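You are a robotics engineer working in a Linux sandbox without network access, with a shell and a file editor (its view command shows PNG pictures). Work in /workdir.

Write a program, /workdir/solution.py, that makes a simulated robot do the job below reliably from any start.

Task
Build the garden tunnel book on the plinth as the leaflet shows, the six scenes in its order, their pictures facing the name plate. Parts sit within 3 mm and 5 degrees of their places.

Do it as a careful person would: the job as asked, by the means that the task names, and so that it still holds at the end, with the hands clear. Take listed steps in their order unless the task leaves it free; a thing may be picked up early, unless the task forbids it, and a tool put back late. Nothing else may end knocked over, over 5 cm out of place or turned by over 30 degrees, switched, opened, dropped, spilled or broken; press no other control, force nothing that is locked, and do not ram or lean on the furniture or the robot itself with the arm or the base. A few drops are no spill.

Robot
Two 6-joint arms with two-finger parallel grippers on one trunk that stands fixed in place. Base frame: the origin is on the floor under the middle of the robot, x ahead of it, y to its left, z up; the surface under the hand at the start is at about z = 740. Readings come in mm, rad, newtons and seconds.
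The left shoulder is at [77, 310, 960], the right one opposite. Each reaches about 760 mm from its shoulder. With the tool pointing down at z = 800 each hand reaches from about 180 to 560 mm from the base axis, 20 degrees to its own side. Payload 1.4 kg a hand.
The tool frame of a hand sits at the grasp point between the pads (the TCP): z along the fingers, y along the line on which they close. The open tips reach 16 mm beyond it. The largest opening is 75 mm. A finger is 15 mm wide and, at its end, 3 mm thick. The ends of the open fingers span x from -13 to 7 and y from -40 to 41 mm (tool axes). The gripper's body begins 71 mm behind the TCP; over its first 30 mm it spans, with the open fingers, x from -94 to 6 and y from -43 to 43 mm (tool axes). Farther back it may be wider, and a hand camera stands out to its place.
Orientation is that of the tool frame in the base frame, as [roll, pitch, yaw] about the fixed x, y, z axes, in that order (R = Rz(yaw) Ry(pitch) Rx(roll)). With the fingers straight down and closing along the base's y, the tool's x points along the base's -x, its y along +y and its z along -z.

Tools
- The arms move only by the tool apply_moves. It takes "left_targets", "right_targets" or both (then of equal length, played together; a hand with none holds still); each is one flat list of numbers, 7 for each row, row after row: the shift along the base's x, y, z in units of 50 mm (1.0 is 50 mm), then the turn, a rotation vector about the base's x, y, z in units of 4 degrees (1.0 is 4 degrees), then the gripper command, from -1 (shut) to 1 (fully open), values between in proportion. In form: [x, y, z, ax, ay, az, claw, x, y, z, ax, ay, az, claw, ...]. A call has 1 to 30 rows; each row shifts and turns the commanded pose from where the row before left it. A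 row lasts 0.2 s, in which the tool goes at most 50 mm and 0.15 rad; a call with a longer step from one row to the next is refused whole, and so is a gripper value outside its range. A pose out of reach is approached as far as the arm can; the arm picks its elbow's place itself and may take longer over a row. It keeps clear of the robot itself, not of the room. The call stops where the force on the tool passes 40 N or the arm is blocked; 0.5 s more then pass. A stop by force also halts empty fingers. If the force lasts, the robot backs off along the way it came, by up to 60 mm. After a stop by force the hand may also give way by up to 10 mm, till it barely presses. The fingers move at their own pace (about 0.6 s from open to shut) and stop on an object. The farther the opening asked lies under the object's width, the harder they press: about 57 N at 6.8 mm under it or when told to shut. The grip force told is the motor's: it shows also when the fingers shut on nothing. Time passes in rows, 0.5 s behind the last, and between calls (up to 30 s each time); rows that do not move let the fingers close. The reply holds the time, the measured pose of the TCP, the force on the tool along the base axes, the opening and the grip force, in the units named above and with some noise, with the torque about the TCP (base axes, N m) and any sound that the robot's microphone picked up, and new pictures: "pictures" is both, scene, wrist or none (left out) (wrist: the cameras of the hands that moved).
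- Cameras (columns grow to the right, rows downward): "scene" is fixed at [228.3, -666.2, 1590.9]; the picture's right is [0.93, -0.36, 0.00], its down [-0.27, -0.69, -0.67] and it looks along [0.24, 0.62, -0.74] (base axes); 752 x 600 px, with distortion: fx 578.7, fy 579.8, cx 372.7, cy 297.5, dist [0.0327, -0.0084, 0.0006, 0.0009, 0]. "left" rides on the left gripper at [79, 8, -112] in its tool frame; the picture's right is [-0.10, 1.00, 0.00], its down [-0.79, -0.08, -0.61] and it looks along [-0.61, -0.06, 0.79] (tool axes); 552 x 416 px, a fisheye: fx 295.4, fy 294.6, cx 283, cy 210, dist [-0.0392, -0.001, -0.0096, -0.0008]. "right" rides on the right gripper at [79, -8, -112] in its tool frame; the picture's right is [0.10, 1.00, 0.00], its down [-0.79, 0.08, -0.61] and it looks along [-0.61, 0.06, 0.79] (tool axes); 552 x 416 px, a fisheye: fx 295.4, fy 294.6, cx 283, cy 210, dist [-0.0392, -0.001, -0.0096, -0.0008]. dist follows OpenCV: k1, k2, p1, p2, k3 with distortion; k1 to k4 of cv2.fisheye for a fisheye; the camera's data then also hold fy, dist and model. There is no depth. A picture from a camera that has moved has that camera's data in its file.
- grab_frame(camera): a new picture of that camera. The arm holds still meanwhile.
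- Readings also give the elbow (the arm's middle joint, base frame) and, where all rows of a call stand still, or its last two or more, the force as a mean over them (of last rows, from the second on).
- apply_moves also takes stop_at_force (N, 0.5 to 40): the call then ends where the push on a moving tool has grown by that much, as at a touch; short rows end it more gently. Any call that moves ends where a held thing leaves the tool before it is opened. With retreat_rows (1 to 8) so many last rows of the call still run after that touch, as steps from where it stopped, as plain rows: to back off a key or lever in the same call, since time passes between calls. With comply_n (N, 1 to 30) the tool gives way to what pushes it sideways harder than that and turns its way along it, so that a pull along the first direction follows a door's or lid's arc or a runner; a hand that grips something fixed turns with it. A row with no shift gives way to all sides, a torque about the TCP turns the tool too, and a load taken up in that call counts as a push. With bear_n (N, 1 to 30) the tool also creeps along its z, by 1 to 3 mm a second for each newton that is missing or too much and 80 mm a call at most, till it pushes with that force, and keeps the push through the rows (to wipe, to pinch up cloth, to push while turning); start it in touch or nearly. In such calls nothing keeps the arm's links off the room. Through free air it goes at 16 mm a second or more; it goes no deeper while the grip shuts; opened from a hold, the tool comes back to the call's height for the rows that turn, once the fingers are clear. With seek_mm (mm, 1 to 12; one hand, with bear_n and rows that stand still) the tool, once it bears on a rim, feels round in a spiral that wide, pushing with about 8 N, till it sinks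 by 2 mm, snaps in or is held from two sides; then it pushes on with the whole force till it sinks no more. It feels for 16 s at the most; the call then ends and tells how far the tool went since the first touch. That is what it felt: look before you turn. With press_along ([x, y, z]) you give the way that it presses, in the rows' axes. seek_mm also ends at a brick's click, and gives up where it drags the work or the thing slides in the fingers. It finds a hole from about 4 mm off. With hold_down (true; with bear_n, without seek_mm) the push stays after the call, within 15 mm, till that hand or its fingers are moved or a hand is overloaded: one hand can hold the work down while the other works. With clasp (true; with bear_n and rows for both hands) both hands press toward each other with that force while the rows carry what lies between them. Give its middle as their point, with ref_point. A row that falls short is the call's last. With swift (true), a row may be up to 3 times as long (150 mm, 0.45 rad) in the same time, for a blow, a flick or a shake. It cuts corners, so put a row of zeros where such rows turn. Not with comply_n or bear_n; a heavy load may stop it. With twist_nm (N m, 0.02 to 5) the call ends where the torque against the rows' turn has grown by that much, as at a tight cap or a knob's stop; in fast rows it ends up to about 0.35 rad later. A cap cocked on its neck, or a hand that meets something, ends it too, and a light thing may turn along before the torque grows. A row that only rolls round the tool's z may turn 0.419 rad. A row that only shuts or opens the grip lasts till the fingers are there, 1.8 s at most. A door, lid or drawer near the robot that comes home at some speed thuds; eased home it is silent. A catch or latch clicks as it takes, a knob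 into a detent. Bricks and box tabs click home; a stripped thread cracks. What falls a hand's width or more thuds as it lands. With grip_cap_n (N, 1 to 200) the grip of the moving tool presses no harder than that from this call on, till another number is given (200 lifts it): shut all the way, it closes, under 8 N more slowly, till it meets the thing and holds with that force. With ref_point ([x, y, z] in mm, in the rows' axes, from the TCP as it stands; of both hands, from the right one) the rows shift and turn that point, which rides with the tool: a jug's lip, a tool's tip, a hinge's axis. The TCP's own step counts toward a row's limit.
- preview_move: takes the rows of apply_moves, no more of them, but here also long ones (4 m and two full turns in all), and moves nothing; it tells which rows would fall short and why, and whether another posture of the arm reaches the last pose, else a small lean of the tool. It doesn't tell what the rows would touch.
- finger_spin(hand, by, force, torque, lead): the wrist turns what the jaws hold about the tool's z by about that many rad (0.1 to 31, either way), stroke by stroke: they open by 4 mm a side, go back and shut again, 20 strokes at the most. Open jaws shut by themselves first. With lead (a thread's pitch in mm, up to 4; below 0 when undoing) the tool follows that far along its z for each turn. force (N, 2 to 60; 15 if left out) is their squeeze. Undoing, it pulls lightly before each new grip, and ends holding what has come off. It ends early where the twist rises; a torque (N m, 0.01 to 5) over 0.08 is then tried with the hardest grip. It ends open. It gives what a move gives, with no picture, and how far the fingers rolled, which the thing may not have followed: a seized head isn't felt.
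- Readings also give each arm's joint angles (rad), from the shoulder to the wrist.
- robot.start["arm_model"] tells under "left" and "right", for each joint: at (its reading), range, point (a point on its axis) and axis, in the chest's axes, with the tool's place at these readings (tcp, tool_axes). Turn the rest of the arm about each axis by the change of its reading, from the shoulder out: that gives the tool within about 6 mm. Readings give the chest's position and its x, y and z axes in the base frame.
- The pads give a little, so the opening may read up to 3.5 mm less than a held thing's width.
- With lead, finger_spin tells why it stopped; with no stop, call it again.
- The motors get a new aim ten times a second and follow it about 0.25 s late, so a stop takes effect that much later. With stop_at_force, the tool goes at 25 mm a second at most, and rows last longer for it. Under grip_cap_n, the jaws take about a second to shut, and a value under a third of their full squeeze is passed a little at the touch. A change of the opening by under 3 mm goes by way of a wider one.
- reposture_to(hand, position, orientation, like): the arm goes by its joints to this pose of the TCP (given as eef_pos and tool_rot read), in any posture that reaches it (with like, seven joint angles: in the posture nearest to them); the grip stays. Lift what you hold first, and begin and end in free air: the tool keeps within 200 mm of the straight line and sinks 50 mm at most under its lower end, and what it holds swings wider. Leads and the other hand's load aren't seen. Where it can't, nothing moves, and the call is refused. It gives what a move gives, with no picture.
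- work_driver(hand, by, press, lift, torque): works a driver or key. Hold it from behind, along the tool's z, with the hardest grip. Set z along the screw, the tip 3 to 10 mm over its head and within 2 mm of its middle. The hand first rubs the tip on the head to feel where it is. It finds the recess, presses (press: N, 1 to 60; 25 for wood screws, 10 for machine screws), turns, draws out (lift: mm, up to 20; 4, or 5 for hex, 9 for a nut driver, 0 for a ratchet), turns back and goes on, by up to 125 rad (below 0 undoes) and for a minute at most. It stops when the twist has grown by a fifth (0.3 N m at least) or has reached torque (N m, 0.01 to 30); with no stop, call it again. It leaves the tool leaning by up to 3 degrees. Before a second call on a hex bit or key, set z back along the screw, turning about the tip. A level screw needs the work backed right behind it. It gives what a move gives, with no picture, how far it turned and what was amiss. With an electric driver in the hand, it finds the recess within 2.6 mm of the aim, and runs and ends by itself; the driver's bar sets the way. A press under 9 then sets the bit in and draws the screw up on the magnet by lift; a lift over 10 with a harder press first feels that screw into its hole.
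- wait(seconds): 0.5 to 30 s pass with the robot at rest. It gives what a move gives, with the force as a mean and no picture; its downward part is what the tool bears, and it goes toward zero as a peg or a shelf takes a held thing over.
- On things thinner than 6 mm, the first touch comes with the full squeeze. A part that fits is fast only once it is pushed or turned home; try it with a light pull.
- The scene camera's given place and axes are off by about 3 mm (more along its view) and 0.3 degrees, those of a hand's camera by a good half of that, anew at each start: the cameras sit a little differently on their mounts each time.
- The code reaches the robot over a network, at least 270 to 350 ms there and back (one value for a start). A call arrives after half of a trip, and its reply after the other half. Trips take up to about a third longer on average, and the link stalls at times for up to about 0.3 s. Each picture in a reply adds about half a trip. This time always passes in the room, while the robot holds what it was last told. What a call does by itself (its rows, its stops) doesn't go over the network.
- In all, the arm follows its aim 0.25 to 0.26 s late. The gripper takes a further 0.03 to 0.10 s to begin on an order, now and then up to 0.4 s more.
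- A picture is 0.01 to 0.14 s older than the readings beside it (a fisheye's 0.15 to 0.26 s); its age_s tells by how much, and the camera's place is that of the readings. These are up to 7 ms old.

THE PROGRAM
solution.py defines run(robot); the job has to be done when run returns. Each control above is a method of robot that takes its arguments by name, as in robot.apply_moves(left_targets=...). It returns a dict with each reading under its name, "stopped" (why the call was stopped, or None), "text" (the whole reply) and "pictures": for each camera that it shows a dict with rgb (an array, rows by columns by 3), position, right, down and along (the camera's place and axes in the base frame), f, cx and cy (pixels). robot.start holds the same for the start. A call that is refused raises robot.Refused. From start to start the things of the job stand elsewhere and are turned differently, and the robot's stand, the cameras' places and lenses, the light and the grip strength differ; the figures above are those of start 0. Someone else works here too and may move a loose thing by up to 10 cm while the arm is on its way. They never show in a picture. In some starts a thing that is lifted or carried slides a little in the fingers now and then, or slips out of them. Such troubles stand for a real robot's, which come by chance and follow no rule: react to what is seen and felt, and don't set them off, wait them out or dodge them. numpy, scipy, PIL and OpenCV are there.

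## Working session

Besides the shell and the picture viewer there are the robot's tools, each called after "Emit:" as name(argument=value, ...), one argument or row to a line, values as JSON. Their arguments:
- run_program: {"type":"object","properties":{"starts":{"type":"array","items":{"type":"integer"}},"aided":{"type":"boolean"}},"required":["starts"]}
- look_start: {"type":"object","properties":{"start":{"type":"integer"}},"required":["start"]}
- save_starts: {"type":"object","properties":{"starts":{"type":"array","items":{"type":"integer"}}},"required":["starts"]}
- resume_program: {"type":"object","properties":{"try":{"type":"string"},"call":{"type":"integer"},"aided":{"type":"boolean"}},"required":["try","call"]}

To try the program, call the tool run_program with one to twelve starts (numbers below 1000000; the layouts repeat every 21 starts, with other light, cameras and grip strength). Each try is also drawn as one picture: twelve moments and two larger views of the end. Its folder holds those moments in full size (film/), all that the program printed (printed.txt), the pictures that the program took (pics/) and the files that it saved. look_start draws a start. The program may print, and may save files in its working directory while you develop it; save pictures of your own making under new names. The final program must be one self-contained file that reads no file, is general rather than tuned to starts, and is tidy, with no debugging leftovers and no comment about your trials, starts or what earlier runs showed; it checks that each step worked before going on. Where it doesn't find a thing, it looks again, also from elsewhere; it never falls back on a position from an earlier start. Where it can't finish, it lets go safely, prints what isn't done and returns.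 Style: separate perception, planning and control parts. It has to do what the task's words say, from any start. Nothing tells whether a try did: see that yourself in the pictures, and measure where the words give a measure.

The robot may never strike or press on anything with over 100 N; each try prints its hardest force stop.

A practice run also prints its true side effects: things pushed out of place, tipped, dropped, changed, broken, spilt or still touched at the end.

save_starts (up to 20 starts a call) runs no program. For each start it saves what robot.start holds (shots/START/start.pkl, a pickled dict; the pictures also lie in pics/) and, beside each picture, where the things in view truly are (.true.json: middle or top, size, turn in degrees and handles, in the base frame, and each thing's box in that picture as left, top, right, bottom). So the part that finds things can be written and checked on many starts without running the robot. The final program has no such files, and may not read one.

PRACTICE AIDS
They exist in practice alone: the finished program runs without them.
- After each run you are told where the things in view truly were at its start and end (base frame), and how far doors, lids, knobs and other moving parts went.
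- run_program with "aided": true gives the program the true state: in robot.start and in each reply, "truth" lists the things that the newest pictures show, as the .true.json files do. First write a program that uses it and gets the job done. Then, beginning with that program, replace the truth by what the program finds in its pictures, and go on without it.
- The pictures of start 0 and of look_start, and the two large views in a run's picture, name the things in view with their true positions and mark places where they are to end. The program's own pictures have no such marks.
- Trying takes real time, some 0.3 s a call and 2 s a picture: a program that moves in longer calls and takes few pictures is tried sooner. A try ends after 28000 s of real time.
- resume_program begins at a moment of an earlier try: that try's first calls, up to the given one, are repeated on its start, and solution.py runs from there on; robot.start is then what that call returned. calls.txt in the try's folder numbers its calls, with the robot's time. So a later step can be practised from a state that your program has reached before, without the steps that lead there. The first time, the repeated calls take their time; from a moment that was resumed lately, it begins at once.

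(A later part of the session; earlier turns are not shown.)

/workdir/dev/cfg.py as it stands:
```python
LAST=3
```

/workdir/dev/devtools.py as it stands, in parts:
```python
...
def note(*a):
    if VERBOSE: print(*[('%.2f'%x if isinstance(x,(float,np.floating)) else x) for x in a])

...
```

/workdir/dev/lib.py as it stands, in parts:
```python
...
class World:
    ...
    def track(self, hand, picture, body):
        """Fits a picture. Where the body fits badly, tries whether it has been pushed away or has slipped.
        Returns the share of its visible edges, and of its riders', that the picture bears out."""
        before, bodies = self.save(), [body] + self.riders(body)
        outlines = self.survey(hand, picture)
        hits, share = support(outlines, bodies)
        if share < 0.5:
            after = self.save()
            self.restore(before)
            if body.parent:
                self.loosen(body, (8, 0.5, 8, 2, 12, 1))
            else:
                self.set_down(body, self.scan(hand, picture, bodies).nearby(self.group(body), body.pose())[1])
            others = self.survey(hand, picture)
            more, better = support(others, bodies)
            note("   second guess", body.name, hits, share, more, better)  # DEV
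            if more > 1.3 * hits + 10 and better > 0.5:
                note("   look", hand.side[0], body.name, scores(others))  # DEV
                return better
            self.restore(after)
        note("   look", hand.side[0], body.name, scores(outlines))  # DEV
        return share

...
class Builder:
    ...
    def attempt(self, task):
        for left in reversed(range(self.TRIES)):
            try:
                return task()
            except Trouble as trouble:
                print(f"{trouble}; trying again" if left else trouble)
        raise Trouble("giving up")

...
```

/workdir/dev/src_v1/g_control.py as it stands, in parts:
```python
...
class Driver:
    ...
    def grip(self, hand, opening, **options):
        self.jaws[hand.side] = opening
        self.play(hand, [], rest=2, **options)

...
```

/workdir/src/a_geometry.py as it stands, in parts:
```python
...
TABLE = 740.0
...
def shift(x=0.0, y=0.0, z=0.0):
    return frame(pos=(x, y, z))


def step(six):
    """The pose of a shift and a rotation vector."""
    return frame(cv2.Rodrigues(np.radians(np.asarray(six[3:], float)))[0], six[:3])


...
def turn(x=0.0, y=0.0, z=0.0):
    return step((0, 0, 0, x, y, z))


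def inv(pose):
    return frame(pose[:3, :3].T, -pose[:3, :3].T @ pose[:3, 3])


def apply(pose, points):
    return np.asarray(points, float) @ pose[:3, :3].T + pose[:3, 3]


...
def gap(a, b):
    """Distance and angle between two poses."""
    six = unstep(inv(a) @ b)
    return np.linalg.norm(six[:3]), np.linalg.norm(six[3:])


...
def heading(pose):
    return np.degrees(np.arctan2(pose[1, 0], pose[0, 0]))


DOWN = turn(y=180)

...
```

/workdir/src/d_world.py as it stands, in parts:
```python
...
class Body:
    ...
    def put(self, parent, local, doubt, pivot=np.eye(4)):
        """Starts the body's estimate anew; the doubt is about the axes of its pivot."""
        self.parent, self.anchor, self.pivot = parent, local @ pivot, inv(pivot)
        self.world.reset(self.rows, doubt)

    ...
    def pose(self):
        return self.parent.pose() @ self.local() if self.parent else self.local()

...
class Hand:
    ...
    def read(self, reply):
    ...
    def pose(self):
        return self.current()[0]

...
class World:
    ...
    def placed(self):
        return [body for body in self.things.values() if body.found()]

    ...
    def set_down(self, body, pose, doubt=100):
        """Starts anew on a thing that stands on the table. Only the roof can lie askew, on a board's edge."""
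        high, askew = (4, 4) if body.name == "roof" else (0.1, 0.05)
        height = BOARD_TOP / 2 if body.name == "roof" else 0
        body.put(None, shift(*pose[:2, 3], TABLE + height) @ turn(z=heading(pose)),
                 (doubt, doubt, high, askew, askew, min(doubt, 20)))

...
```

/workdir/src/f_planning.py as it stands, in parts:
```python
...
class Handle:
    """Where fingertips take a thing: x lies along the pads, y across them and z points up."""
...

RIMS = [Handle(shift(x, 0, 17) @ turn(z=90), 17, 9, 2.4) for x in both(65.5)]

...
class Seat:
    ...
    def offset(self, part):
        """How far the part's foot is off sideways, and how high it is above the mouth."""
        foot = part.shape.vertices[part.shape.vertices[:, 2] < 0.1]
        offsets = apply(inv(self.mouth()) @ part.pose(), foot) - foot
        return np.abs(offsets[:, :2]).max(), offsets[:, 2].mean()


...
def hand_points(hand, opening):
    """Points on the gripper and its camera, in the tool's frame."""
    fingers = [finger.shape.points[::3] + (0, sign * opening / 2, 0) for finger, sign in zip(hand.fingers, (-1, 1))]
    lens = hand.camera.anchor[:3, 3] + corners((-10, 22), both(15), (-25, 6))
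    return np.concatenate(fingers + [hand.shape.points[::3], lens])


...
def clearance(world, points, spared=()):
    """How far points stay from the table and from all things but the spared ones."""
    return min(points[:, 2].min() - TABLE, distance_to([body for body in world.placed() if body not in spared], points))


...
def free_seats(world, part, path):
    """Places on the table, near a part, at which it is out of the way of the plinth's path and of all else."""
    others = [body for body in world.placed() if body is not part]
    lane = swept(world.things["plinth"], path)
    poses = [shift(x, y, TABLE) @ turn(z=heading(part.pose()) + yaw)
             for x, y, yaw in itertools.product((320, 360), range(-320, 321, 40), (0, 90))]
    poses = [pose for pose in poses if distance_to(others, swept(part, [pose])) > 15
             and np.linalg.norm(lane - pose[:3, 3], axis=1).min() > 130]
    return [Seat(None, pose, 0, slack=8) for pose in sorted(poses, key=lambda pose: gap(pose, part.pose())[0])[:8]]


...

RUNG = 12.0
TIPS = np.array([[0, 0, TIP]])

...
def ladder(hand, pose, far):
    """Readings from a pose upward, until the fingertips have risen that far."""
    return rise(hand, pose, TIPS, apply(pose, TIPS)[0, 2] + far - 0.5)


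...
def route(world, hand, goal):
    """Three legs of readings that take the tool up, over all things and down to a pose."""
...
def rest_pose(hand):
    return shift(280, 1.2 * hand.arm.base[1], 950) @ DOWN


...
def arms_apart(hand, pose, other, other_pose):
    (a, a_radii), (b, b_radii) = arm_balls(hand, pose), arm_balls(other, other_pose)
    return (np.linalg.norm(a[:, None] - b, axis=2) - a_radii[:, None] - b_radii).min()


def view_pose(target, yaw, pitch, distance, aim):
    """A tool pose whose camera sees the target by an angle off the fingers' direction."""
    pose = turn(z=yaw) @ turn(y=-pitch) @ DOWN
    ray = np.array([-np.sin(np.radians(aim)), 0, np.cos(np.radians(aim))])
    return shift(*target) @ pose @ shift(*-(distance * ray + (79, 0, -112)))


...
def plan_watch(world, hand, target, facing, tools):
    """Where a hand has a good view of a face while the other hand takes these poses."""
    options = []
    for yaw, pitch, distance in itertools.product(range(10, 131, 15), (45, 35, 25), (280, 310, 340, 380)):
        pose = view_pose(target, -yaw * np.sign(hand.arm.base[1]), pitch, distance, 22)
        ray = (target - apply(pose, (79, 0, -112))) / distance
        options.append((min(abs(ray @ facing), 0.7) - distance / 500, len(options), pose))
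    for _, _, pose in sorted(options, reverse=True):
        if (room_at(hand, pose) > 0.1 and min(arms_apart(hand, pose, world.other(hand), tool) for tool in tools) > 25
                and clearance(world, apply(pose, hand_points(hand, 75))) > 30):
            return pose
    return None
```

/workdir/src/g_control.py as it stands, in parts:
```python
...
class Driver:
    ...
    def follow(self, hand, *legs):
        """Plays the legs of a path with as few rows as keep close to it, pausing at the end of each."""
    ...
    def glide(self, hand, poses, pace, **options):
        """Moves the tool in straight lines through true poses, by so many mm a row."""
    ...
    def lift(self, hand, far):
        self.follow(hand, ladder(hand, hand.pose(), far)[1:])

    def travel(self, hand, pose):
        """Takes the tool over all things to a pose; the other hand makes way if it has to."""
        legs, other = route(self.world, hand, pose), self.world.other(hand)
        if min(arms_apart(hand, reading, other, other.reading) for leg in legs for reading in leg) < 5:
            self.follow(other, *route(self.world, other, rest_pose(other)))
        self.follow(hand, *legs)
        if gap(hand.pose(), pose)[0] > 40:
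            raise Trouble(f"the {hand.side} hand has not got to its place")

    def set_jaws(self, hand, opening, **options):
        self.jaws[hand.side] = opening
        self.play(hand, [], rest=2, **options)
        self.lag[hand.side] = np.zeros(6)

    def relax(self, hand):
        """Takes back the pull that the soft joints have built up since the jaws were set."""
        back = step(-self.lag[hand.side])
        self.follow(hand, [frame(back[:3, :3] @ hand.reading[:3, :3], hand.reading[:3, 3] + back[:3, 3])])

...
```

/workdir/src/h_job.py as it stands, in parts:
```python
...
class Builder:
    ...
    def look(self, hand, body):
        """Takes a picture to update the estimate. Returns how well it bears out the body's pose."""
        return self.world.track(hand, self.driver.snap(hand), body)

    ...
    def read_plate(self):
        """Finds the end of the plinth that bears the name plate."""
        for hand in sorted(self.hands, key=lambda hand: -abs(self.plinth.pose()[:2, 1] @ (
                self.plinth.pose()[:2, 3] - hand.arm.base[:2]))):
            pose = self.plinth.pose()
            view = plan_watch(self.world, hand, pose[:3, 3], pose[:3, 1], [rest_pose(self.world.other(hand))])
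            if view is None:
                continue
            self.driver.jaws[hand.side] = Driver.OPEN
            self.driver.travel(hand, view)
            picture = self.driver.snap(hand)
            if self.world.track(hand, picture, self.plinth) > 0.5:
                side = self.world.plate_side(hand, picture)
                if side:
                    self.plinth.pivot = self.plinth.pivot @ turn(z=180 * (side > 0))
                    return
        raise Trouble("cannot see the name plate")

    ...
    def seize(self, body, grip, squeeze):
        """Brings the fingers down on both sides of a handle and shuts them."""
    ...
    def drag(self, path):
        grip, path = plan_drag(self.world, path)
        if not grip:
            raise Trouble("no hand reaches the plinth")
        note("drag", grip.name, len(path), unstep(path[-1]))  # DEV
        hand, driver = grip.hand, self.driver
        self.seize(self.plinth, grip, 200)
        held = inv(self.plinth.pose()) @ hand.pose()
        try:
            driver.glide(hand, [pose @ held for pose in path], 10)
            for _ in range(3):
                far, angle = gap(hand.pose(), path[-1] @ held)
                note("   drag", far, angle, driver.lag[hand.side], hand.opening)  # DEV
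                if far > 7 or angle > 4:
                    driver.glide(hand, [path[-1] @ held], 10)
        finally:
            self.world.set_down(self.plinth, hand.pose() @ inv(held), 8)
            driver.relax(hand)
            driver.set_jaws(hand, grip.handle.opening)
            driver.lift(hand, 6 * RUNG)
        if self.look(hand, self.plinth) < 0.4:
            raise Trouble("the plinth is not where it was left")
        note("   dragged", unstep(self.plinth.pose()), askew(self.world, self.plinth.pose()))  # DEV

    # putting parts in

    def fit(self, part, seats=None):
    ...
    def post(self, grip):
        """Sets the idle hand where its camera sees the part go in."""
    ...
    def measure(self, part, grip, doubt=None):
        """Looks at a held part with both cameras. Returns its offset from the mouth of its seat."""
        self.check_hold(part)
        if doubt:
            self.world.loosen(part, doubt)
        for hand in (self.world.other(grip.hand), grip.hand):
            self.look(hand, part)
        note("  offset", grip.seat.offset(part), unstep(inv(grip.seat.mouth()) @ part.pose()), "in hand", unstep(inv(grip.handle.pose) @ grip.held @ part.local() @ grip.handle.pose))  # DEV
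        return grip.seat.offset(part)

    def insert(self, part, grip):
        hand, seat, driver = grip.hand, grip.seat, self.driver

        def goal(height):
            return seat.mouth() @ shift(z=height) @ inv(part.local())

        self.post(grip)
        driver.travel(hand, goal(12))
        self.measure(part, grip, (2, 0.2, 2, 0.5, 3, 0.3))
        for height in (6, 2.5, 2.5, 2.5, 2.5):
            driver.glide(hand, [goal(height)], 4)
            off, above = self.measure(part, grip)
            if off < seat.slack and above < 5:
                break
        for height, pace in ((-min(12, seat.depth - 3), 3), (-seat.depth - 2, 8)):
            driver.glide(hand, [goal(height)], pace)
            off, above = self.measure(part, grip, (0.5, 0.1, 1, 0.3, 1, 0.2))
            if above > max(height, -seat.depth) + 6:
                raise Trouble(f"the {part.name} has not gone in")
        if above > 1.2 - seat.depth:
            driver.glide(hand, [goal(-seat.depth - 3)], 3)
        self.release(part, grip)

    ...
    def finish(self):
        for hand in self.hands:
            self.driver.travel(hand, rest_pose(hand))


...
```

```bash
cd /workdir; python - <<'E'
def sub(f,*pairs):
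    s=open(f).read()
    for a,b in pairs:
        assert s.count(a)==1,(f,a,s.count(a)); s=s.replace(a,b)
    open(f,'w').write(s)
sub('src/a_geometry.py',('DOWN = turn(y=180)','''def level(pose):
    """The pose on the table that lies under this one."""
    return shift(*pose[:2, 3], TABLE) @ turn(z=heading(pose))


DOWN = turn(y=180)'''))
sub('src/d_world.py',('''        body.put(None, shift(*pose[:2, 3], TABLE + height) @ turn(z=heading(pose)),
                 (doubt, doubt, high, askew, askew, min(doubt, 20)))''','''        body.put(None, shift(z=height) @ level(pose), (doubt, doubt, high, askew, askew, min(doubt, 20)))'''))
sub('src/f_planning.py',('for body in world.placed() if body is not part]\n    height','for body in world.placed() if not isinstance(body.parent, Hand)]\n    height'),
('def view_pose(','''def leeway(world, hand, goal):
    """How far a hand's route to a pose stays from the other arm."""
    other = world.other(hand)
    return min(arms_apart(hand, reading, other, other.reading) for leg in route(world, hand, goal) for reading in leg)


def view_pose('''),
('''for tool in tools) > 25
                and clearance(world, apply(pose, hand_points(hand, 75))) > 30):''','''for tool in tools) > 25
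                and clearance(world, apply(pose, hand_points(hand, 75))) > 30 and leeway(world, hand, pose) > APART):'''),
('RUNG = 12.0\n','RUNG = 12.0    # the step in which hands rise and sink\nAPART = 12.0   # the least distance between the arms on their ways\n'),
('Handle(shift(x, 0, 17) @ turn(z=90), 17, 9, 2.4)','Handle(shift(x, 0, 17) @ turn(z=90), 17, 9, 2.8)'))
sub('src/g_control.py',('''        self.follow(hand, ladder(hand, hand.pose(), far)[1:])
''','''        path = ladder(hand, hand.pose(), far)[1:]
        try:
            self.follow(hand, path)
        except Trouble:   # a finger that brushes what it has let go of ends the move
            if self.world.held(hand):
                raise
            self.follow(hand, path[-1:])

    def park(self, hand):
        if gap(hand.pose(), rest_pose(hand))[0] > 40:
            self.follow(hand, *route(self.world, hand, rest_pose(hand)))

    def make_way(self, hand):
        """Parks a hand; first the other one, if that is in its way."""
        other = self.world.other(hand)
        if leeway(self.world, hand, rest_pose(hand)) < min(0, leeway(self.world, other, rest_pose(other))):
            self.park(other)
        self.park(hand)
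'''),
('''        legs, other = route(self.world, hand, pose), self.world.other(hand)
        if min(arms_apart(hand, reading, other, other.reading) for leg in legs for reading in leg) < 5:
            self.follow(other, *route(self.world, other, rest_pose(other)))
        self.follow(hand, *legs)
''','''        if leeway(self.world, hand, pose) < APART:
            self.make_way(self.world.other(hand))
        self.follow(hand, *route(self.world, hand, pose))
'''))
s=open('src/h_job.py').read()
a=s.index("        hand, driver = grip.hand, self.driver\n        self.seize(self.plinth"); b=s.index("        if self.look(hand, self.plinth) < 0.4:")
s=s[:a]+'''        hand, driver = grip.hand, self.driver
        driver.make_way(self.world.other(hand))
        self.seize(self.plinth, grip, 200)
        held = inv(hand.pose()) @ self.plinth.pose()

        def place():
            return level(hand.pose() @ held)

        try:
            driver.glide(hand, [shift(z=12) @ hand.pose()], 6)   # takes most of the weight off the table
            for poses in (path, path[-1:], path[-1:]):
                far, angle = gap(place(), path[-1])
                note("   drag", far, angle, driver.lag[hand.side], hand.opening)  # DEV
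                if far > 6 or angle > 3:
                    driver.glide(hand, [pose @ inv(place()) @ hand.pose() for pose in poses], 12)
        finally:
            driver.relax(hand, 4)
            self.world.set_down(self.plinth, place(), 8)
            driver.set_jaws(hand, grip.handle.opening)
            driver.lift(hand, 6 * RUNG)
'''+s[b:]
open('src/h_job.py','w').write(s)
sub('src/g_control.py',('def relax(self, hand):','def relax(self, hand, sink):'),('since the jaws were set."""','since the jaws were set, and sinks a little."""'),('back = step(-self.lag[hand.side])','back = shift(z=-sink) @ step(-self.lag[hand.side])'))
sub('src/h_job.py',('''        self.post(grip)
        driver.travel(hand, goal(12))
''','''        driver.travel(hand, goal(12))
        self.post(grip)
'''),('''            pose = self.plinth.pose()
            view = plan_watch''','''            pose = self.plinth.pose()
            self.driver.make_way(self.world.other(hand))
            view = plan_watch'''),('self.driver.travel(hand, rest_pose(hand))','self.driver.make_way(hand)'))
sub('src/f_planning.py',('return np.abs(offsets[:, :2]).max(), offsets[:, 2].mean()','return float(np.abs(offsets[:, :2]).max()), float(offsets[:, 2].mean())'))
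sub('src/h_job.py',('note("  offset", grip.seat.offset(part),','note("  offset", *grip.seat.offset(part),'))
E
cat > dev/sub.py <<'E'
def sub(f,*pairs):
    f='/workdir/'+f; s=open(f).read()
    for a,b in pairs:
        assert s.count(a)==1,(f,a,s.count(a)); s=s.replace(a,b)
    open(f,'w').write(s)
def cut(f,a,b,new):
    f='/workdir/'+f; s=open(f).read(); assert s.count(a)==1,(a,s.count(a)); i=s.index(a); j=s.index(b,i) if b else len(s); open(f,'w').write(s[:i]+new+s[j:])
E
cat >> dev/e4.py <<'E'
        print('.\n'*0+'-'*3000)
E
echo "" > dev/cfg.py; python dev/build.py dev/devtools.py dev/e4.py dev/cfg.py; python -c "import solution"
```

```text
(no output)
```

Emit:
run_program(
  starts=[63,64,66,68,71,78],
)

```text
start 63: the program ran to its end; ended at 620 s after 357 calls; force stops 1, the hardest at 40 N; side effects: none; picture: runs/014_start63/film.png
truly, at the start (base frame, mm): weighted plinth middle [371.0, -4.0, 753.0], turned 120.0 degrees; grooved wall middle [535.0, 379.0, 799.0], turned -90.0 degrees; grooved wall middle [535.0, 324.0, 799.0], turned -90.0 degrees; blue sky scene middle [604.0, 207.0, 786.0], turned -90.0 degrees; yellow cottage scene middle [516.0, 208.0, 786.0], turned -90.0 degrees; green fence scene middle [472.0, 208.0, 786.0], turned -90.0 degrees; purple vine scene middle [481.0, -215.0, 786.0], turned -77.0 degrees; pink blossom scene middle [560.0, 208.0, 786.0], turned -90.0 degrees; cream arch scene middle [545.0, -200.0, 786.0], turned -77.0 degrees; pergola roof middle [468.0, -382.0, 760.0], turned 116.0 degrees; gold crest middle [620.0, -315.0, 772.0], turned -77.0 degrees; board for walls and scenes middle [535.0, 278.0, 751.0], turned -90.0 degrees; board for roof and scenes middle [542.0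, -274.0, 750.0], turned -77.0 degrees
truly, at the end (base frame, mm): weighted plinth middle [335.0, 2.0, 753.0], turned 133.0 degrees; grooved wall middle [302.0, 39.0, 802.0], turned -47.0 degrees; grooved wall middle [369.0, -34.0, 802.0], turned 133.0 degrees; blue sky scene middle [306.0, -25.0, 803.0], turned 132.0 degrees; yellow cottage scene middle [318.0, -15.0, 803.0], turned 133.0 degrees; green fence scene middle [330.0, -4.0, 803.0], turned 133.0 degrees; purple vine scene middle [341.0, 8.0, 803.0], turned 133.0 degrees; pink blossom scene middle [353.0, 18.0, 803.0], turned 132.0 degrees; cream arch scene middle [365.0, 30.0, 803.0], turned 133.0 degrees; pergola roof middle [336.0, 2.0, 853.0], turned 133.0 degrees; gold crest middle [336.0, 2.0, 871.0], turned 132.0 degrees; board for walls and scenes middle [542.0, 277.0, 751.0], turned -90.0 degrees; board for roof and scenes middle [544.0, -274.0, 750.0], turned -76.0 degrees
------------------------------------------------------------------------------------------------------------------------------------------------------------------------------------------------------------------------------------------------------------------------------------------------------------------------------------------------------------------------------------------------------------------------------------------------------------------------------------------------------------------------------------------------------------------------------------------------------------------------------------------------------------------------------------------------------------------------------------------------------------------------------------------------------------------------------------------------------------------------------------------------------------------------------------------------------------------------------------------------------------------------------------------------------------------------------------------------------------------------------------------------------------------------------------------------------------------------------------------------------------------------------------------------------------------------------------------------------------------------------------------------------------------------------------------------------------------------------------------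---------------------------------------------------------------------------------------------------------------------------------------------------------------------------------------------------------------------------------------------------------------------------------------------------------------------------------------------------------------------------------------------------------------------------------------------------------------------------------------------------------------------------------------------------------------------------------------------------------------------------------------------------------------------------------------------------------------------------------------------------------------------------------------------------------------------------------------------------------------------------------------------------------------------------------------------------------------------------------------------------------------------------------------------------------------------------------------------------------

start 64: the program ran to its end; ended at 501 s after 285 calls; force stops 0; side effects: none; picture: runs/014_start64/film.png
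truly, at the start (base frame, mm): weighted plinth middle [354.0, 89.0, 753.0], turned -104.0 degrees; grooved wall middle [543.0, 489.0, 799.0], turned -92.0 degrees; grooved wall middle [541.0, 434.0, 799.0], turned -92.0 degrees; blue sky scene middle [604.0, 315.0, 786.0], turned -92.0 degrees; yellow cottage scene middle [516.0, 319.0, 786.0], turned -92.0 degrees; green fence scene middle [472.0, 320.0, 786.0], turned -92.0 degrees; purple vine scene middle [489.0, -94.0, 786.0], turned -92.0 degrees; pink blossom scene middle [560.0, 317.0, 786.0], turned -92.0 degrees; cream arch scene middle [555.0, -97.0, 786.0], turned -92.0 degrees; pergola roof middle [457.0, -283.0, 760.0], turned -147.0 degrees; gold crest middle [597.0, -228.0, 772.0], turned -92.0 degrees; board for walls and scenes middle [539.0, 388.0, 751.0], turned -92.0 degrees; board for roof and scenes middle [533.0, -168.0, 750.0], turned -92.0 degrees
truly, at the end (base frame, mm): weighted plinth middle [312.0, 7.0, 753.0], turned -47.0 degrees; grooved wall middle [346.0, -29.0, 802.0], turned 133.0 degrees; grooved wall middle [279.0, 44.0, 802.0], turned -47.0 degrees; blue sky scene middle [342.0, 34.0, 803.0], turned -47.0 degrees; yellow cottage scene middle [330.0, 23.0, 803.0], turned -47.0 degrees; green fence scene middle [318.0, 12.0, 803.0], turned -47.0 degrees; purple vine scene middle [306.0, 2.0, 803.0], turned -47.0 degrees; pink blossom scene middle [294.0, -10.0, 803.0], turned -47.0 degrees; cream arch scene middle [283.0, -20.0, 803.0], turned -48.0 degrees; pergola roof middle [454.0, -282.0, 760.0], turned -145.0 degrees; gold crest middle [597.0, -228.0, 772.0], turned -92.0 degrees; board for roof and scenes middle [533.0, -168.0, 750.0], turned -92.0 degrees; board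 for walls and scenes middle [539.0, 388.0, 751.0], turned -92.0 degrees; tunnel book leaflet middle [760.0, 107.0, 873.0], turned -88.0 degrees
-----------------------------------------------------------------------------------------------------------------------------------------------------------------------------------------------------------------------------------------------------------------------------------------------------------------------------------------------------------------------------------------------------------------------------------------------------------------------------------------------------------------------------------------------------------------------------------------------------------------------------------------------------------------------------------------------------------------------------------------------------------------------------------------------------------------------------------------------------------------------------------------------------------------------------------------------------------------------------------------------------------------------------------------------------------------------------------------------------------------------------------------------------------------------------------------------------------------------------------------------------------------------------------------------------------------------------------------------------------------------------------------------------------------------------------------------------------------------------------------------------------------------------------------------------------------------------------------------------------------------------------------------------------------------------------------------------------------------------------------------------------------------------------------------------------------------------------------------------------------------------------------------------------------------------------------------------------------------------------------------------------------------------------------------------------------------------------------------------------------------------------------------------------------------------------------------------------------------------------------------------------------------------------------------------------------------------------------------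----------------------------------------------------------------------------------------------------------------------------------------------------------------------------------------------------------------------------------------------------

start 66: the program ran to its end; ended at 276 s after 155 calls; force stops 0; side effects: garden yellow is still touched; picture: runs/014_start66/film.png
truly, at the start (base frame, mm): weighted plinth middle [546.0, -31.0, 753.0], turned 95.0 degrees; grooved wall middle [536.0, 365.0, 799.0], turned -95.0 degrees; grooved wall middle [532.0, 310.0, 799.0], turned -95.0 degrees; blue sky scene middle [590.0, 188.0, 786.0], turned -95.0 degrees; yellow cottage scene middle [503.0, 195.0, 786.0], turned -95.0 degrees; green fence scene middle [459.0, 199.0, 786.0], turned -95.0 degrees; purple vine scene middle [484.0, -198.0, 786.0], turned -90.0 degrees; pink blossom scene middle [546.0, 192.0, 786.0], turned -95.0 degrees; cream arch scene middle [550.0, -198.0, 786.0], turned -90.0 degrees; pergola roof middle [512.0, -375.0, 760.0], turned 83.0 degrees; gold crest middle [596.0, -328.0, 772.0], turned -90.0 degrees; board for walls and scenes middle [528.0, 264.0, 751.0], turned -95.0 degrees; board for roof and scenes middle [530.0, -270.0, 750.0], turned -90.0 degrees
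truly, at the end (base frame, mm): weighted plinth middle [317.0, 8.0, 753.0], turned 133.0 degrees; grooved wall middle [284.0, 45.0, 802.0], turned -47.0 degrees; grooved wall middle [350.0, -28.0, 802.0], turned 133.0 degrees; blue sky scene middle [289.0, -19.0, 803.0], turned 132.0 degrees; yellow cottage scene middle [501.0, 194.0, 786.0], turned -94.0 degrees; green fence scene middle [457.0, 198.0, 786.0], turned -94.0 degrees; purple vine scene middle [484.0, -198.0, 786.0], turned -90.0 degrees; pink blossom scene middle [545.0, 192.0, 786.0], turned -94.0 degrees; cream arch scene middle [550.0, -198.0, 786.0], turned -90.0 degrees; pergola roof middle [512.0, -375.0, 760.0], turned 83.0 degrees; gold crest middle [596.0, -328.0, 772.0], turned -90.0 degrees; board for walls and scenes middle [533.0, 263.0, 751.0], turned -94.0 degrees; tunnel book leaflet middle [785.0, 64.0, 873.0], turned -88.0 degrees; pink t-shirt middle [782.0, 406.0, 773.0], its own corners (two of the hem, then the upper outer ends) [[717.0, 400.0, 741.0], [765.0, 405.0, 741.0], [816.0, 307.0, 741.0], [728.0, 479.0, 741.0]], the middle of its top edge [858.0, 393.0, 742.0], 19% lying open; board for roof and scenes middle [530.0, -270.0, 750.0], turned -90.0 degrees
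------------------------------------------------------------------------------------------------------------------------------------------------------------------------------------------------------------------------------------------------------------------------------------------------------------------------------------------------------------------------------------------------------------------------------------------------------------------------------------------------------------------------------------------------------------------------------------------------------------------------------------------------------------------------------------------------------------------------------------------------------------------------------------------------------------------------------------------------------------------------------------------------------------------------------------------------------------------------------------------------------------------------------------------------------------------------------------------------------------------------------------------------------------------------------------------------------------------------------------------------------------------------------------------------------------------------------------------------------------------------------------------------------------------------------------------------------------------------------------------------------------------------------------------------------------------------------------------------------------------------------------------------------------------------------------------------------------------------------------------------------------------------------------------------------------------------------------------------------------------------------------------------------------------------------------------------------------------------------------------------------------------------------------------------------------------------------------------------------------------------------------------------------------------------------------------------------------------------------------------------------------------------------------------------------------------------------------------------------------------------------------------------------------------------------------------------------------------------------------------------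---------------------------------------------------------------------------------------------------

start 68: the program ran to its end; ended at 278 s after 166 calls; force stops 0; side effects: garden yellow is still touched; picture: runs/014_start68/film.png
truly, at the start (base frame, mm): weighted plinth middle [456.0, 110.0, 753.0], turned -162.0 degrees; grooved wall middle [536.0, 460.0, 799.0], turned -94.0 degrees; grooved wall middle [533.0, 405.0, 799.0], turned -94.0 degrees; blue sky scene middle [593.0, 285.0, 786.0], turned -94.0 degrees; yellow cottage scene middle [505.0, 291.0, 786.0], turned -94.0 degrees; green fence scene middle [461.0, 293.0, 786.0], turned -94.0 degrees; purple vine scene middle [506.0, -111.0, 786.0], turned -88.0 degrees; pink blossom scene middle [549.0, 288.0, 786.0], turned -94.0 degrees; cream arch scene middle [572.0, -108.0, 786.0], turned -88.0 degrees; pergola roof middle [433.0, -275.0, 758.0], turned 35.0 degrees; gold crest middle [623.0, -237.0, 772.0], turned -88.0 degrees; board for walls and scenes middle [530.0, 359.0, 751.0], turned -94.0 degrees; board for roof and scenes middle [555.0, -181.0, 750.0], turned -88.0 degrees
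truly, at the end (base frame, mm): weighted plinth middle [321.0, 11.0, 753.0], turned 132.0 degrees; grooved wall middle [287.0, 47.0, 802.0], turned -48.0 degrees; grooved wall middle [354.0, -26.0, 802.0], turned 132.0 degrees; blue sky scene middle [291.0, -17.0, 803.0], turned 132.0 degrees; yellow cottage scene middle [503.0, 290.0, 785.0], turned -93.0 degrees; green fence scene middle [460.0, 293.0, 786.0], turned -93.0 degrees; purple vine scene middle [506.0, -111.0, 786.0], turned -88.0 degrees; pink blossom scene middle [548.0, 287.0, 786.0], turned -93.0 degrees; cream arch scene middle [572.0, -108.0, 786.0], turned -88.0 degrees; pergola roof middle [433.0, -275.0, 758.0], turned 35.0 degrees; gold crest middle [623.0, -237.0, 772.0], turned -88.0 degrees; board for walls and scenes middle [535.0, 358.0, 751.0], turned -93.0 degrees; tunnel book leaflet middle [803.0, 103.0, 873.0], turned -93.0 degrees; pink t-shirt middle [782.0, 506.0, 773.0], its own corners (two of the hem, then the upper outer ends) [[717.0, 500.0, 741.0], [765.0, 505.0, 741.0], [816.0, 407.0, 741.0], [728.0, 579.0, 741.0]], the middle of its top edge [858.0, 493.0, 742.0], 19% lying open; board for roof and scenes middle [555.0, -181.0, 750.0], turned -88.0 degrees
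------------------------------------------------------------------------------------------------------------------------------------------------------------------------------------------------------------------------------------------------------------------------------------------------------------------------------------------------------------------------------------------------------------------------------------------------------------------------------------------------------------------------------------------------------------------------------------------------------------------------------------------------------------------------------------------------------------------------------------------------------------------------------------------------------------------------------------------------------------------------------------------------------------------------------------------------------------------------------------------------------------------------------------------------------------------------------------------------------------------------------------------------------------------------------------------------------------------------------------------------------------------------------------------------------------------------------------------------------------------------------------------------------------------------------------------------------------------------------------------------------------------------------------------------------------------------------------------------------------------------------------------------------------------------------------------------------------------------------------------------------------------------------------------------------------------------------------------------------------------------------------------------------------------------------------------------------------------------------------------------------------------------------------------------------------------------------------------------------------------------------------------------------------------------------------------------------------------------------------------------------------------------------------------------------------------------------------------------------------------------------------------------------------------------------------------------------------------------------------------------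---------------------------------------------------------------------------------------------------

start 71: the program ran to its end; ended at 585 s after 354 calls; force stops 0; side effects: none; picture: runs/014_start71/film.png
truly, at the start (base frame, mm): weighted plinth middle [430.0, 38.0, 753.0], turned 7.0 degrees; grooved wall middle [556.0, 414.0, 799.0], turned -105.0 degrees; grooved wall middle [542.0, 361.0, 799.0], turned -105.0 degrees; blue sky scene middle [578.0, 231.0, 786.0], turned -105.0 degrees; yellow cottage scene middle [493.0, 253.0, 786.0], turned -105.0 degrees; green fence scene middle [451.0, 264.0, 786.0], turned -105.0 degrees; purple vine scene middle [515.0, -140.0, 786.0], turned -92.0 degrees; pink blossom scene middle [536.0, 242.0, 786.0], turned -105.0 degrees; cream arch scene middle [581.0, -142.0, 786.0], turned -92.0 degrees; pergola roof middle [432.0, -308.0, 757.0], turned -104.0 degrees; gold crest middle [623.0, -274.0, 772.0], turned -92.0 degrees; board for walls and scenes middle [530.0, 316.0, 751.0], turned -105.0 degrees; board for roof and scenes middle [559.0, -213.0, 750.0], turned -92.0 degrees
truly, at the end (base frame, mm): weighted plinth middle [318.0, 20.0, 753.0], turned -45.0 degrees; grooved wall middle [353.0, -15.0, 802.0], turned 135.0 degrees; grooved wall middle [283.0, 55.0, 802.0], turned -45.0 degrees; blue sky scene middle [346.0, 49.0, 803.0], turned -45.0 degrees; yellow cottage scene middle [335.0, 37.0, 803.0], turned -45.0 degrees; green fence scene middle [324.0, 26.0, 803.0], turned -45.0 degrees; purple vine scene middle [313.0, 15.0, 803.0], turned -45.0 degrees; pink blossom scene middle [301.0, 2.0, 803.0], turned -45.0 degrees; cream arch scene middle [290.0, -8.0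, 803.0], turned -45.0 degrees; pergola roof middle [318.0, 20.0, 853.0], turned 135.0 degrees; gold crest middle [317.0, 19.0, 871.0], turned -45.0 degrees; board for walls and scenes middle [532.0, 315.0, 751.0], turned -105.0 degrees; board for roof and scenes middle [559.0, -213.0, 750.0], turned -92.0 degrees
--------------------------------------------------------------------------------------------------------------------------------------------------------------------------------------------------------------------------------------------------------------------------------------------------------------------------------------------------------------------------------------------------------------------------------------------------------------------------------------------------------------------------------------------------------------------------------------------------------------------------------------------------------------------------------------------------------------------------------------------------------------------------------------------------------------------------------------------------------------------------------------------------------------------------------------------------------------------------------------------------------------------------------------------------------------------------------------------------------------------------------------------------------------------------------------------------------------------------------------------------------------------------------------------------------------------------------------------------------------------------------------------------------------------------------------------------------------------------------------------------------------------------------------------------------------------------------------------------------------------------------------------------------------------------------------------------------------------------------------------------------------------------------------------------------------------------------------------------------------------------------------------------------------------------------------------------------------------------------------------------------------------------------------------------------------------------------------------------------------------------------------------------------------------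-------------------------------------------------------------------------------------------------------------------------------------------------------------------------------------------------------------------------------------------------------------------------------------------------------------------------------------------------------------------------------------------------------------------------------

start 78: the program ran to its end; ended at 438 s after 250 calls; force stops 0; side effects: none; picture: runs/014_start78/film.png
truly, at the start (base frame, mm): weighted plinth middle [350.0, 97.0, 753.0], turned 113.0 degrees; grooved wall middle [552.0, 486.0, 799.0], turned -104.0 degrees; grooved wall middle [538.0, 432.0, 799.0], turned -104.0 degrees; blue sky scene middle [575.0, 303.0, 786.0], turned -104.0 degrees; yellow cottage scene middle [490.0, 325.0, 786.0], turned -104.0 degrees; green fence scene middle [448.0, 335.0, 786.0], turned -104.0 degrees; purple vine scene middle [499.0, -100.0, 786.0], turned -84.0 degrees; pink blossom scene middle [533.0, 314.0, 786.0], turned -104.0 degrees; cream arch scene middle [564.0, -94.0, 786.0], turned -84.0 degrees; pergola roof middle [471.0, -263.0, 760.0], turned -168.0 degrees; gold crest middle [624.0, -218.0, 772.0], turned -84.0 degrees; board for roof and scenes middle [552.0, -167.0, 750.0], turned -84.0 degrees; board for walls and scenes middle [527.0, 387.0, 751.0], turned -104.0 degrees
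truly, at the end (base frame, mm): weighted plinth middle [314.0, -11.0, 753.0], turned 130.0 degrees; grooved wall middle [283.0, 26.0, 802.0], turned -50.0 degrees; grooved wall middle [347.0, -49.0, 802.0], turned 130.0 degrees; blue sky scene middle [285.0, -37.0, 803.0], turned 130.0 degrees; yellow cottage scene middle [296.0, -27.0, 803.0], turned 130.0 degrees; green fence scene middle [309.0, -18.0, 803.0], turned 130.0 degrees; purple vine scene middle [321.0, -6.0, 803.0], turned 130.0 degrees; pink blossom scene middle [333.0, 5.0, 803.0], turned 130.0 degrees; cream arch scene middle [572.0, -93.0, 786.0], turned -84.0 degrees; pergola roof middle [471.0, -263.0, 760.0], turned -168.0 degrees; gold crest middle [624.0, -218.0, 772.0], turned -84.0 degrees; board for roof and scenes middle [552.0, -167.0, 750.0], turned -84.0 degrees; tunnel book leaflet middle [792.0, 115.0, 873.0], turned -87.0 degrees; yellow t-shirt middle [780.0, -296.0, 774.0], its own corners (two of the hem, then the upper outer ends) [[758.0, -326.0, 741.0], [769.0, -268.0, 741.0], [748.0, -202.0, 741.0], [824.0, -346.0, 741.0]], the middle of its top edge [784.0, -261.0, 800.0], 17% lying open; board for walls and scenes middle [527.0, 387.0, 751.0], turned -104.0 degrees
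------------------------------------------------------------------------------------------------------------------------------------------------------------------------------------------------------------------------------------------------------------------------------------------------------------------------------------------------------------------------------------------------------------------------------------------------------------------------------------------------------------------------------------------------------------------------------------------------------------------------------------------------------------------------------------------------------------------------------------------------------------------------------------------------------------------------------------------------------------------------------------------------------------------------------------------------------------------------------------------------------------------------------------------------------------------------------------------------------------------------------------------------------------------------------------------------------------------------------------------------------------------------------------------------------------------------------------------------------------------------------------------------------------------------------------------------------------------------------------------------------------------------------------------------------------------------------------------------------------------------------------------------------------------------------------------------------------------------------------------------------------------------------------------------------------------------------------------------------------------------------------------------------------------------------------------------------------------------------------------------------------------------------------------------------------------------------------------------------------------------------------------------------------------------------------------------------------------------------------------------------------------------------------------------------------------------------------------------------------------------------------------------------------------------------------------------------------------------------------------------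---------------------------------------------------------------------------------------------------
```

```bash
cd /workdir; for s in 63 64 66 68 71 78; do echo "#### $s"; grep -E "^==|trying|NOT DONE|second guess|^calls" runs/014_start$s/printed.txt | cut -c1-170 | awk '{printf "%s | ", $0} END{print ""}' | sed 's/== step//g; s/ real [0-9]* cpu [0-9]*//g; s/   second guess/SG/g; s/; trying again//g'; done
```

```text
#### 63
 0 call 0 t 0.0 | SG plinth 47.81 0.25 76.74 0.39 | SG wall board 115.35 0.49 110.49 0.47 |  1 call 13 t 37.5 |  2 call 28 t 63.7 |  3 call 31 t 72.2 |  4 call 62 t 123.2 |  5 call 91 t 166.7 | SG wall board 81.28 0.05 1230.97 0.78 | the left arm has stopped: stopped in row 3 (left hand): the force on the tool passed its limit at 40 N (the readings are from after the stop); the commanded pose is now t |  6 call 120 t 217.1 | SG yellow 40.99 0.48 39.40 0.45 | SG yellow 41.53 0.48 40.19 0.47 | SG yellow 29.99 0.40 35.71 0.44 | SG yellow 0 0.00 0 0.00 | SG yellow 15.00 0.33 13.00 0.29 | SG yellow 0 0.00 0 0.00 |  7 call 148 t 263.6 | SG green 38.08 0.50 37.47 0.50 | SG green 32.54 0.47 39.08 0.50 | SG green 0 0.00 0 0.00 | SG green 12.00 0.42 12.00 0.46 | SG green 0 0.00 0 0.00 |  8 call 177 t 312.8 | SG purple 24.66 0.45 25.99 0.46 | SG purple 28.09 0.47 28.19 0.45 |  9 call 204 t 364.0 | the left hand has not got to its place | the left hand has not got to its place | the left hand has not got to its place | the left hand has not got to its place | SG pink 0 0.00 0 0.00 | SG pink 0 0.00 0 0.00 |  10 call 248 t 434.9 |  11 call 286 t 498.8 | the fingers have missed the roof | the fingers have missed the roof |  12 call 326 t 563.2 | SG roof board 231.96 0.39 330.20 0.49 | SG crest 2.00 0.13 2.00 0.12 | calls 357 robot time 619.3 real 934 | 
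#### 64
 0 call 0 t 0.0 |  1 call 13 t 35.1 | SG plinth 1.00 0.00 249.54 0.91 | the plinth has been moved | SG plinth 188.99 0.43 399.32 0.84 |  2 call 31 t 71.8 |  3 call 34 t 80.2 |  4 call 62 t 122.2 | SG second wall 103.57 0.47 105.83 0.48 | SG second wall 51.70 0.49 49.03 0.49 |  5 call 91 t 175.0 | SG blue 0 0.00 0 0.00 |  6 call 121 t 220.8 |  7 call 149 t 261.8 |  8 call 176 t 301.2 |  9 call 205 t 348.2 | SG wall board 4.86 0.00 595.31 0.60 | SG wall board 130.05 0.11 981.70 0.90 |  10 call 239 t 403.5 | SG cream 78.16 0.49 52.77 0.49 | SG cream 49.34 0.40 55.94 0.34 | SG cream 33.56 0.32 64.88 0.40 | SG cream 23.84 0.37 26.53 0.32 | SG cream 0 0.00 0 0.00 | SG cream 0 0.00 0 0.00 |  11 call 269 t 461.2 | the right arm has stopped: stopped in row 9 (right hand): the held thing left the tool; the commanded pose is now the measured one | the roof has slipped out | the roof has slipped out | the roof has slipped out | NOT DONE | calls 285 robot time 500.5 real 791 | 
#### 66
 0 call 0 t 0.0 |  1 call 13 t 33.6 |  2 call 27 t 59.5 |  3 call 29 t 63.8 |  4 call 59 t 113.5 |  5 call 88 t 158.4 |  6 call 120 t 211.9 | SG wall board 743.31 0.49 718.72 0.50 | SG wall board 772.09 0.48 755.57 0.46 | SG wall board 716.20 0.46 698.35 0.43 | the fingers have missed the yellow | SG wall board 669.52 0.41 674.61 0.43 | the fingers have missed the yellow | SG wall board 731.86 0.49 719.74 0.48 | SG wall board 746.48 0.43 749.72 0.43 | the fingers have not got round the yellow | SG wall board 733.93 0.42 741.70 0.43 | the fingers have not got round the yellow | SG wall board 686.87 0.45 652.05 0.42 | NOT DONE | calls 155 robot time 275.4 real 409 | 
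#### 68
 0 call 0 t 0.0 | SG roof 134.70 0.45 136.84 0.46 |  1 call 13 t 34.8 |  2 call 30 t 65.3 |  3 call 33 t 75.2 | SG first wall 68.15 0.46 80.18 0.54 |  4 call 65 t 122.8 |  5 call 94 t 163.6 |  6 call 128 t 215.7 | SG wall board 315.30 0.21 806.79 0.56 | SG wall board 712.84 0.45 700.68 0.46 | the fingers have missed the yellow | SG wall board 702.91 0.44 730.41 0.45 | the fingers have missed the yellow | SG wall board 703.05 0.45 735.28 0.46 | the fingers have missed the yellow | SG wall board 646.47 0.40 677.51 0.41 | the fingers have missed the yellow | SG wall board 659.57 0.43 731.08 0.47 | NOT DONE | calls 166 robot time 278.0 real 437 | 
#### 71
 0 call 0 t 0.0 | SG roof 117.43 0.48 121.52 0.49 |  1 call 13 t 35.5 | SG plinth 3.00 0.01 420.86 0.71 | the plinth has been moved |  2 call 30 t 70.9 |  3 call 33 t 81.3 |  4 call 62 t 124.2 |  5 call 92 t 175.3 | SG blue 0 0.00 0 0.00 |  6 call 121 t 218.8 |  7 call 155 t 266.6 | SG green 68.86 0.46 67.47 0.42 | SG green 70.56 0.50 83.67 0.53 | SG green 64.24 0.48 80.62 0.50 | SG green 19.88 0.39 18.91 0.32 |  8 call 182 t 310.1 | SG purple 0 0.00 0 0.00 | SG purple 0 0.00 0 0.00 |  9 call 212 t 359.8 | SG pink 68.43 0.49 157.26 0.86 | SG pink 36.12 0.44 46.34 0.53 | SG pink 35.29 0.44 34.67 0.42 |  10 call 246 t 412.9 | SG cream 71.97 0.40 72.36 0.41 | SG cream 29.17 0.26 29.17 0.26 | SG cream 0 0.00 0 0.00 | SG cream 0 0.00 0 0.00 |  11 call 272 t 463.2 |  12 call 301 t 513.3 | SG crest 14.23 0.42 17.94 0.47 | SG crest 22.32 0.46 36.27 0.73 | the crest has not gone in | calls 354 robot time 585.2 real 975 | 
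#### 78
 0 call 0 t 0.0 | SG plinth 67.23 0.41 69.13 0.44 |  1 call 13 t 35.6 |  2 call 28 t 59.8 |  3 call 31 t 68.2 |  4 call 61 t 114.6 |  5 call 89 t 156.5 | SG blue 13.46 0.46 14.29 0.49 | SG blue 0 0.00 0 0.00 |  6 call 114 t 196.7 | SG yellow 39.86 0.45 41.47 0.59 | SG yellow 34.68 0.41 35.66 0.42 | SG yellow 40.78 0.45 41.07 0.47 | SG yellow 36.75 0.44 35.63 0.47 | SG yellow 0 0.00 0 0.00 | SG yellow 10.00 0.24 8.00 0.40 | SG yellow 0 0.00 0 0.00 |  7 call 144 t 244.4 | SG green 0 0.00 0 0.00 | SG green 9.00 0.43 13.00 0.59 | SG green 0 0.00 0 0.00 |  8 call 172 t 287.2 | SG purple 29.94 0.48 33.00 0.55 | SG purple 29.07 0.47 25.63 0.40 |  9 call 202 t 341.6 | SG pink 0 0.00 0 0.00 |  10 call 234 t 397.7 | SG roof board 3.79 0.00 85.51 0.10 | the cream is not where it was | SG roof board 3.67 0.00 235.46 0.27 | the cream is not where it was | SG roof board 16.83 0.02 43.67 0.07 | the cream is not where it was | SG roof board 11.00 0.01 239.10 0.29 | the cream is not where it was | SG roof board 101.97 0.13 114.95 0.13 | NOT DONE | calls 250 robot time 437.1 real 680 | 
```

```bash
cd /workdir; awk '/^== step 6/,/NOT DONE/' runs/014_start66/printed.txt | cut -c1-230 | head -50
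```

```text
== step 6 call 120 t 211.9 real 328 cpu 29
take yellow left flip 180 tilt 10 lean 0
   second guess wall board 743.31 0.49 718.72 0.50
   look l wall board BL 949/74 yell 133/12 gree 250/6 pink 196/3 f 56/53 f 70/78
   aim [ 4.62 -6.78 37.82]
   second guess wall board 772.09 0.48 755.57 0.46
   look l wall board BL 1055/68 yell 122/25 gree 272/5 pink 168/3 f 54/38 f 70/81
   aim [ 1.04 -1.63 23.68]
   second guess wall board 716.20 0.46 698.35 0.43
   look l wall board BL 1003/66 yell 125/20 gree 282/5 pink 161/2 f 55/36 f 70/74
   aim [0.65 1.29 1.06]
   shut 0.00
the fingers have missed the yellow; trying again
take yellow left flip 180 tilt 10 lean 0
   look l wall board BL 925/76 yell 119/26 gree 252/5 pink 196/2 f 56/62 f 73/86
   aim [-0.79 -3.95 38.01]
   second guess wall board 669.52 0.41 674.61 0.43
   look l wall board BL 1061/58 yell 129/21 gree 286/6 pink 164/2 f 54/40 f 73/75
   aim [-0.51  1.22  0.65]
   shut 0.00
the fingers have missed the yellow; trying again
take yellow left flip 180 tilt 10 lean 0
   second guess wall board 731.86 0.49 719.74 0.48
   look l wall board BL 921/74 yell 118/25 gree 250/3 pink 197/4 f 55/67 f 73/87
   aim [ 0.69 -4.42 38.69]
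   REPLY l t 250.90 F [ 2.8  0.3 17.9] miss [-5.2 -0.1 10.1 -0.5  0.8  0. ] op 20.20 [] None
   second guess wall board 746.48 0.43 749.72 0.43
   look l wall board BL 1094/65 yell 169/8 gree 263/3 pink 193/3 f 56/33 f 73/84
   aim [ 0.93 -6.38 11.21]
   REPLY l t 254.30 F [ 3.3 -0.7  4.1] miss [ 3.7 -0.8 -8.7 -0.  -0.6  0. ] op 20.20 [] None
the fingers have not got round the yellow; trying again
take yellow left flip 180 tilt 10 lean 0
   look l wall board BL 913/76 yell 117/27 gree 259/5 pink 187/3 f 55/54 f 73/89
   aim [ 0.22 -0.78 33.07]
   REPLY l t 260.40 F [ 1.   0.8 16.8] miss [-5.4  0.8 10.9  0.   0.7  0. ] op 20.20 [] None
   second guess wall board 733.93 0.42 741.70 0.43
   look l wall board BL 1125/62 yell 174/7 gree 263/5 pink 194/2 f 55/38 f 73/87
   aim [ 0.   -6.45 11.71]
   REPLY l t 263.90 F [-5.6  0.9  0.9] miss [ 5.1 -0.8 -8.5 -0.1 -0.8  0.1] op 20.20 [] None
the fingers have not got round the yellow; trying again
take yellow left flip 180 tilt 10 lean 0
   look l wall board BL 918/77 yell 118/27 gree 254/6 pink 190/3 f 54/53 f 73/86
   aim [-0.1  -2.12 34.11]
   second guess wall board 686.87 0.45 652.05 0.42
   look l wall board BL 963/65 yell 131/20 gree 282/6 pink 163/3 f 54/40 f 65/65
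   aim [-0.07  1.23 -0.01]
   shut 0.00
the fingers have missed the yellow
NOT DONE
```

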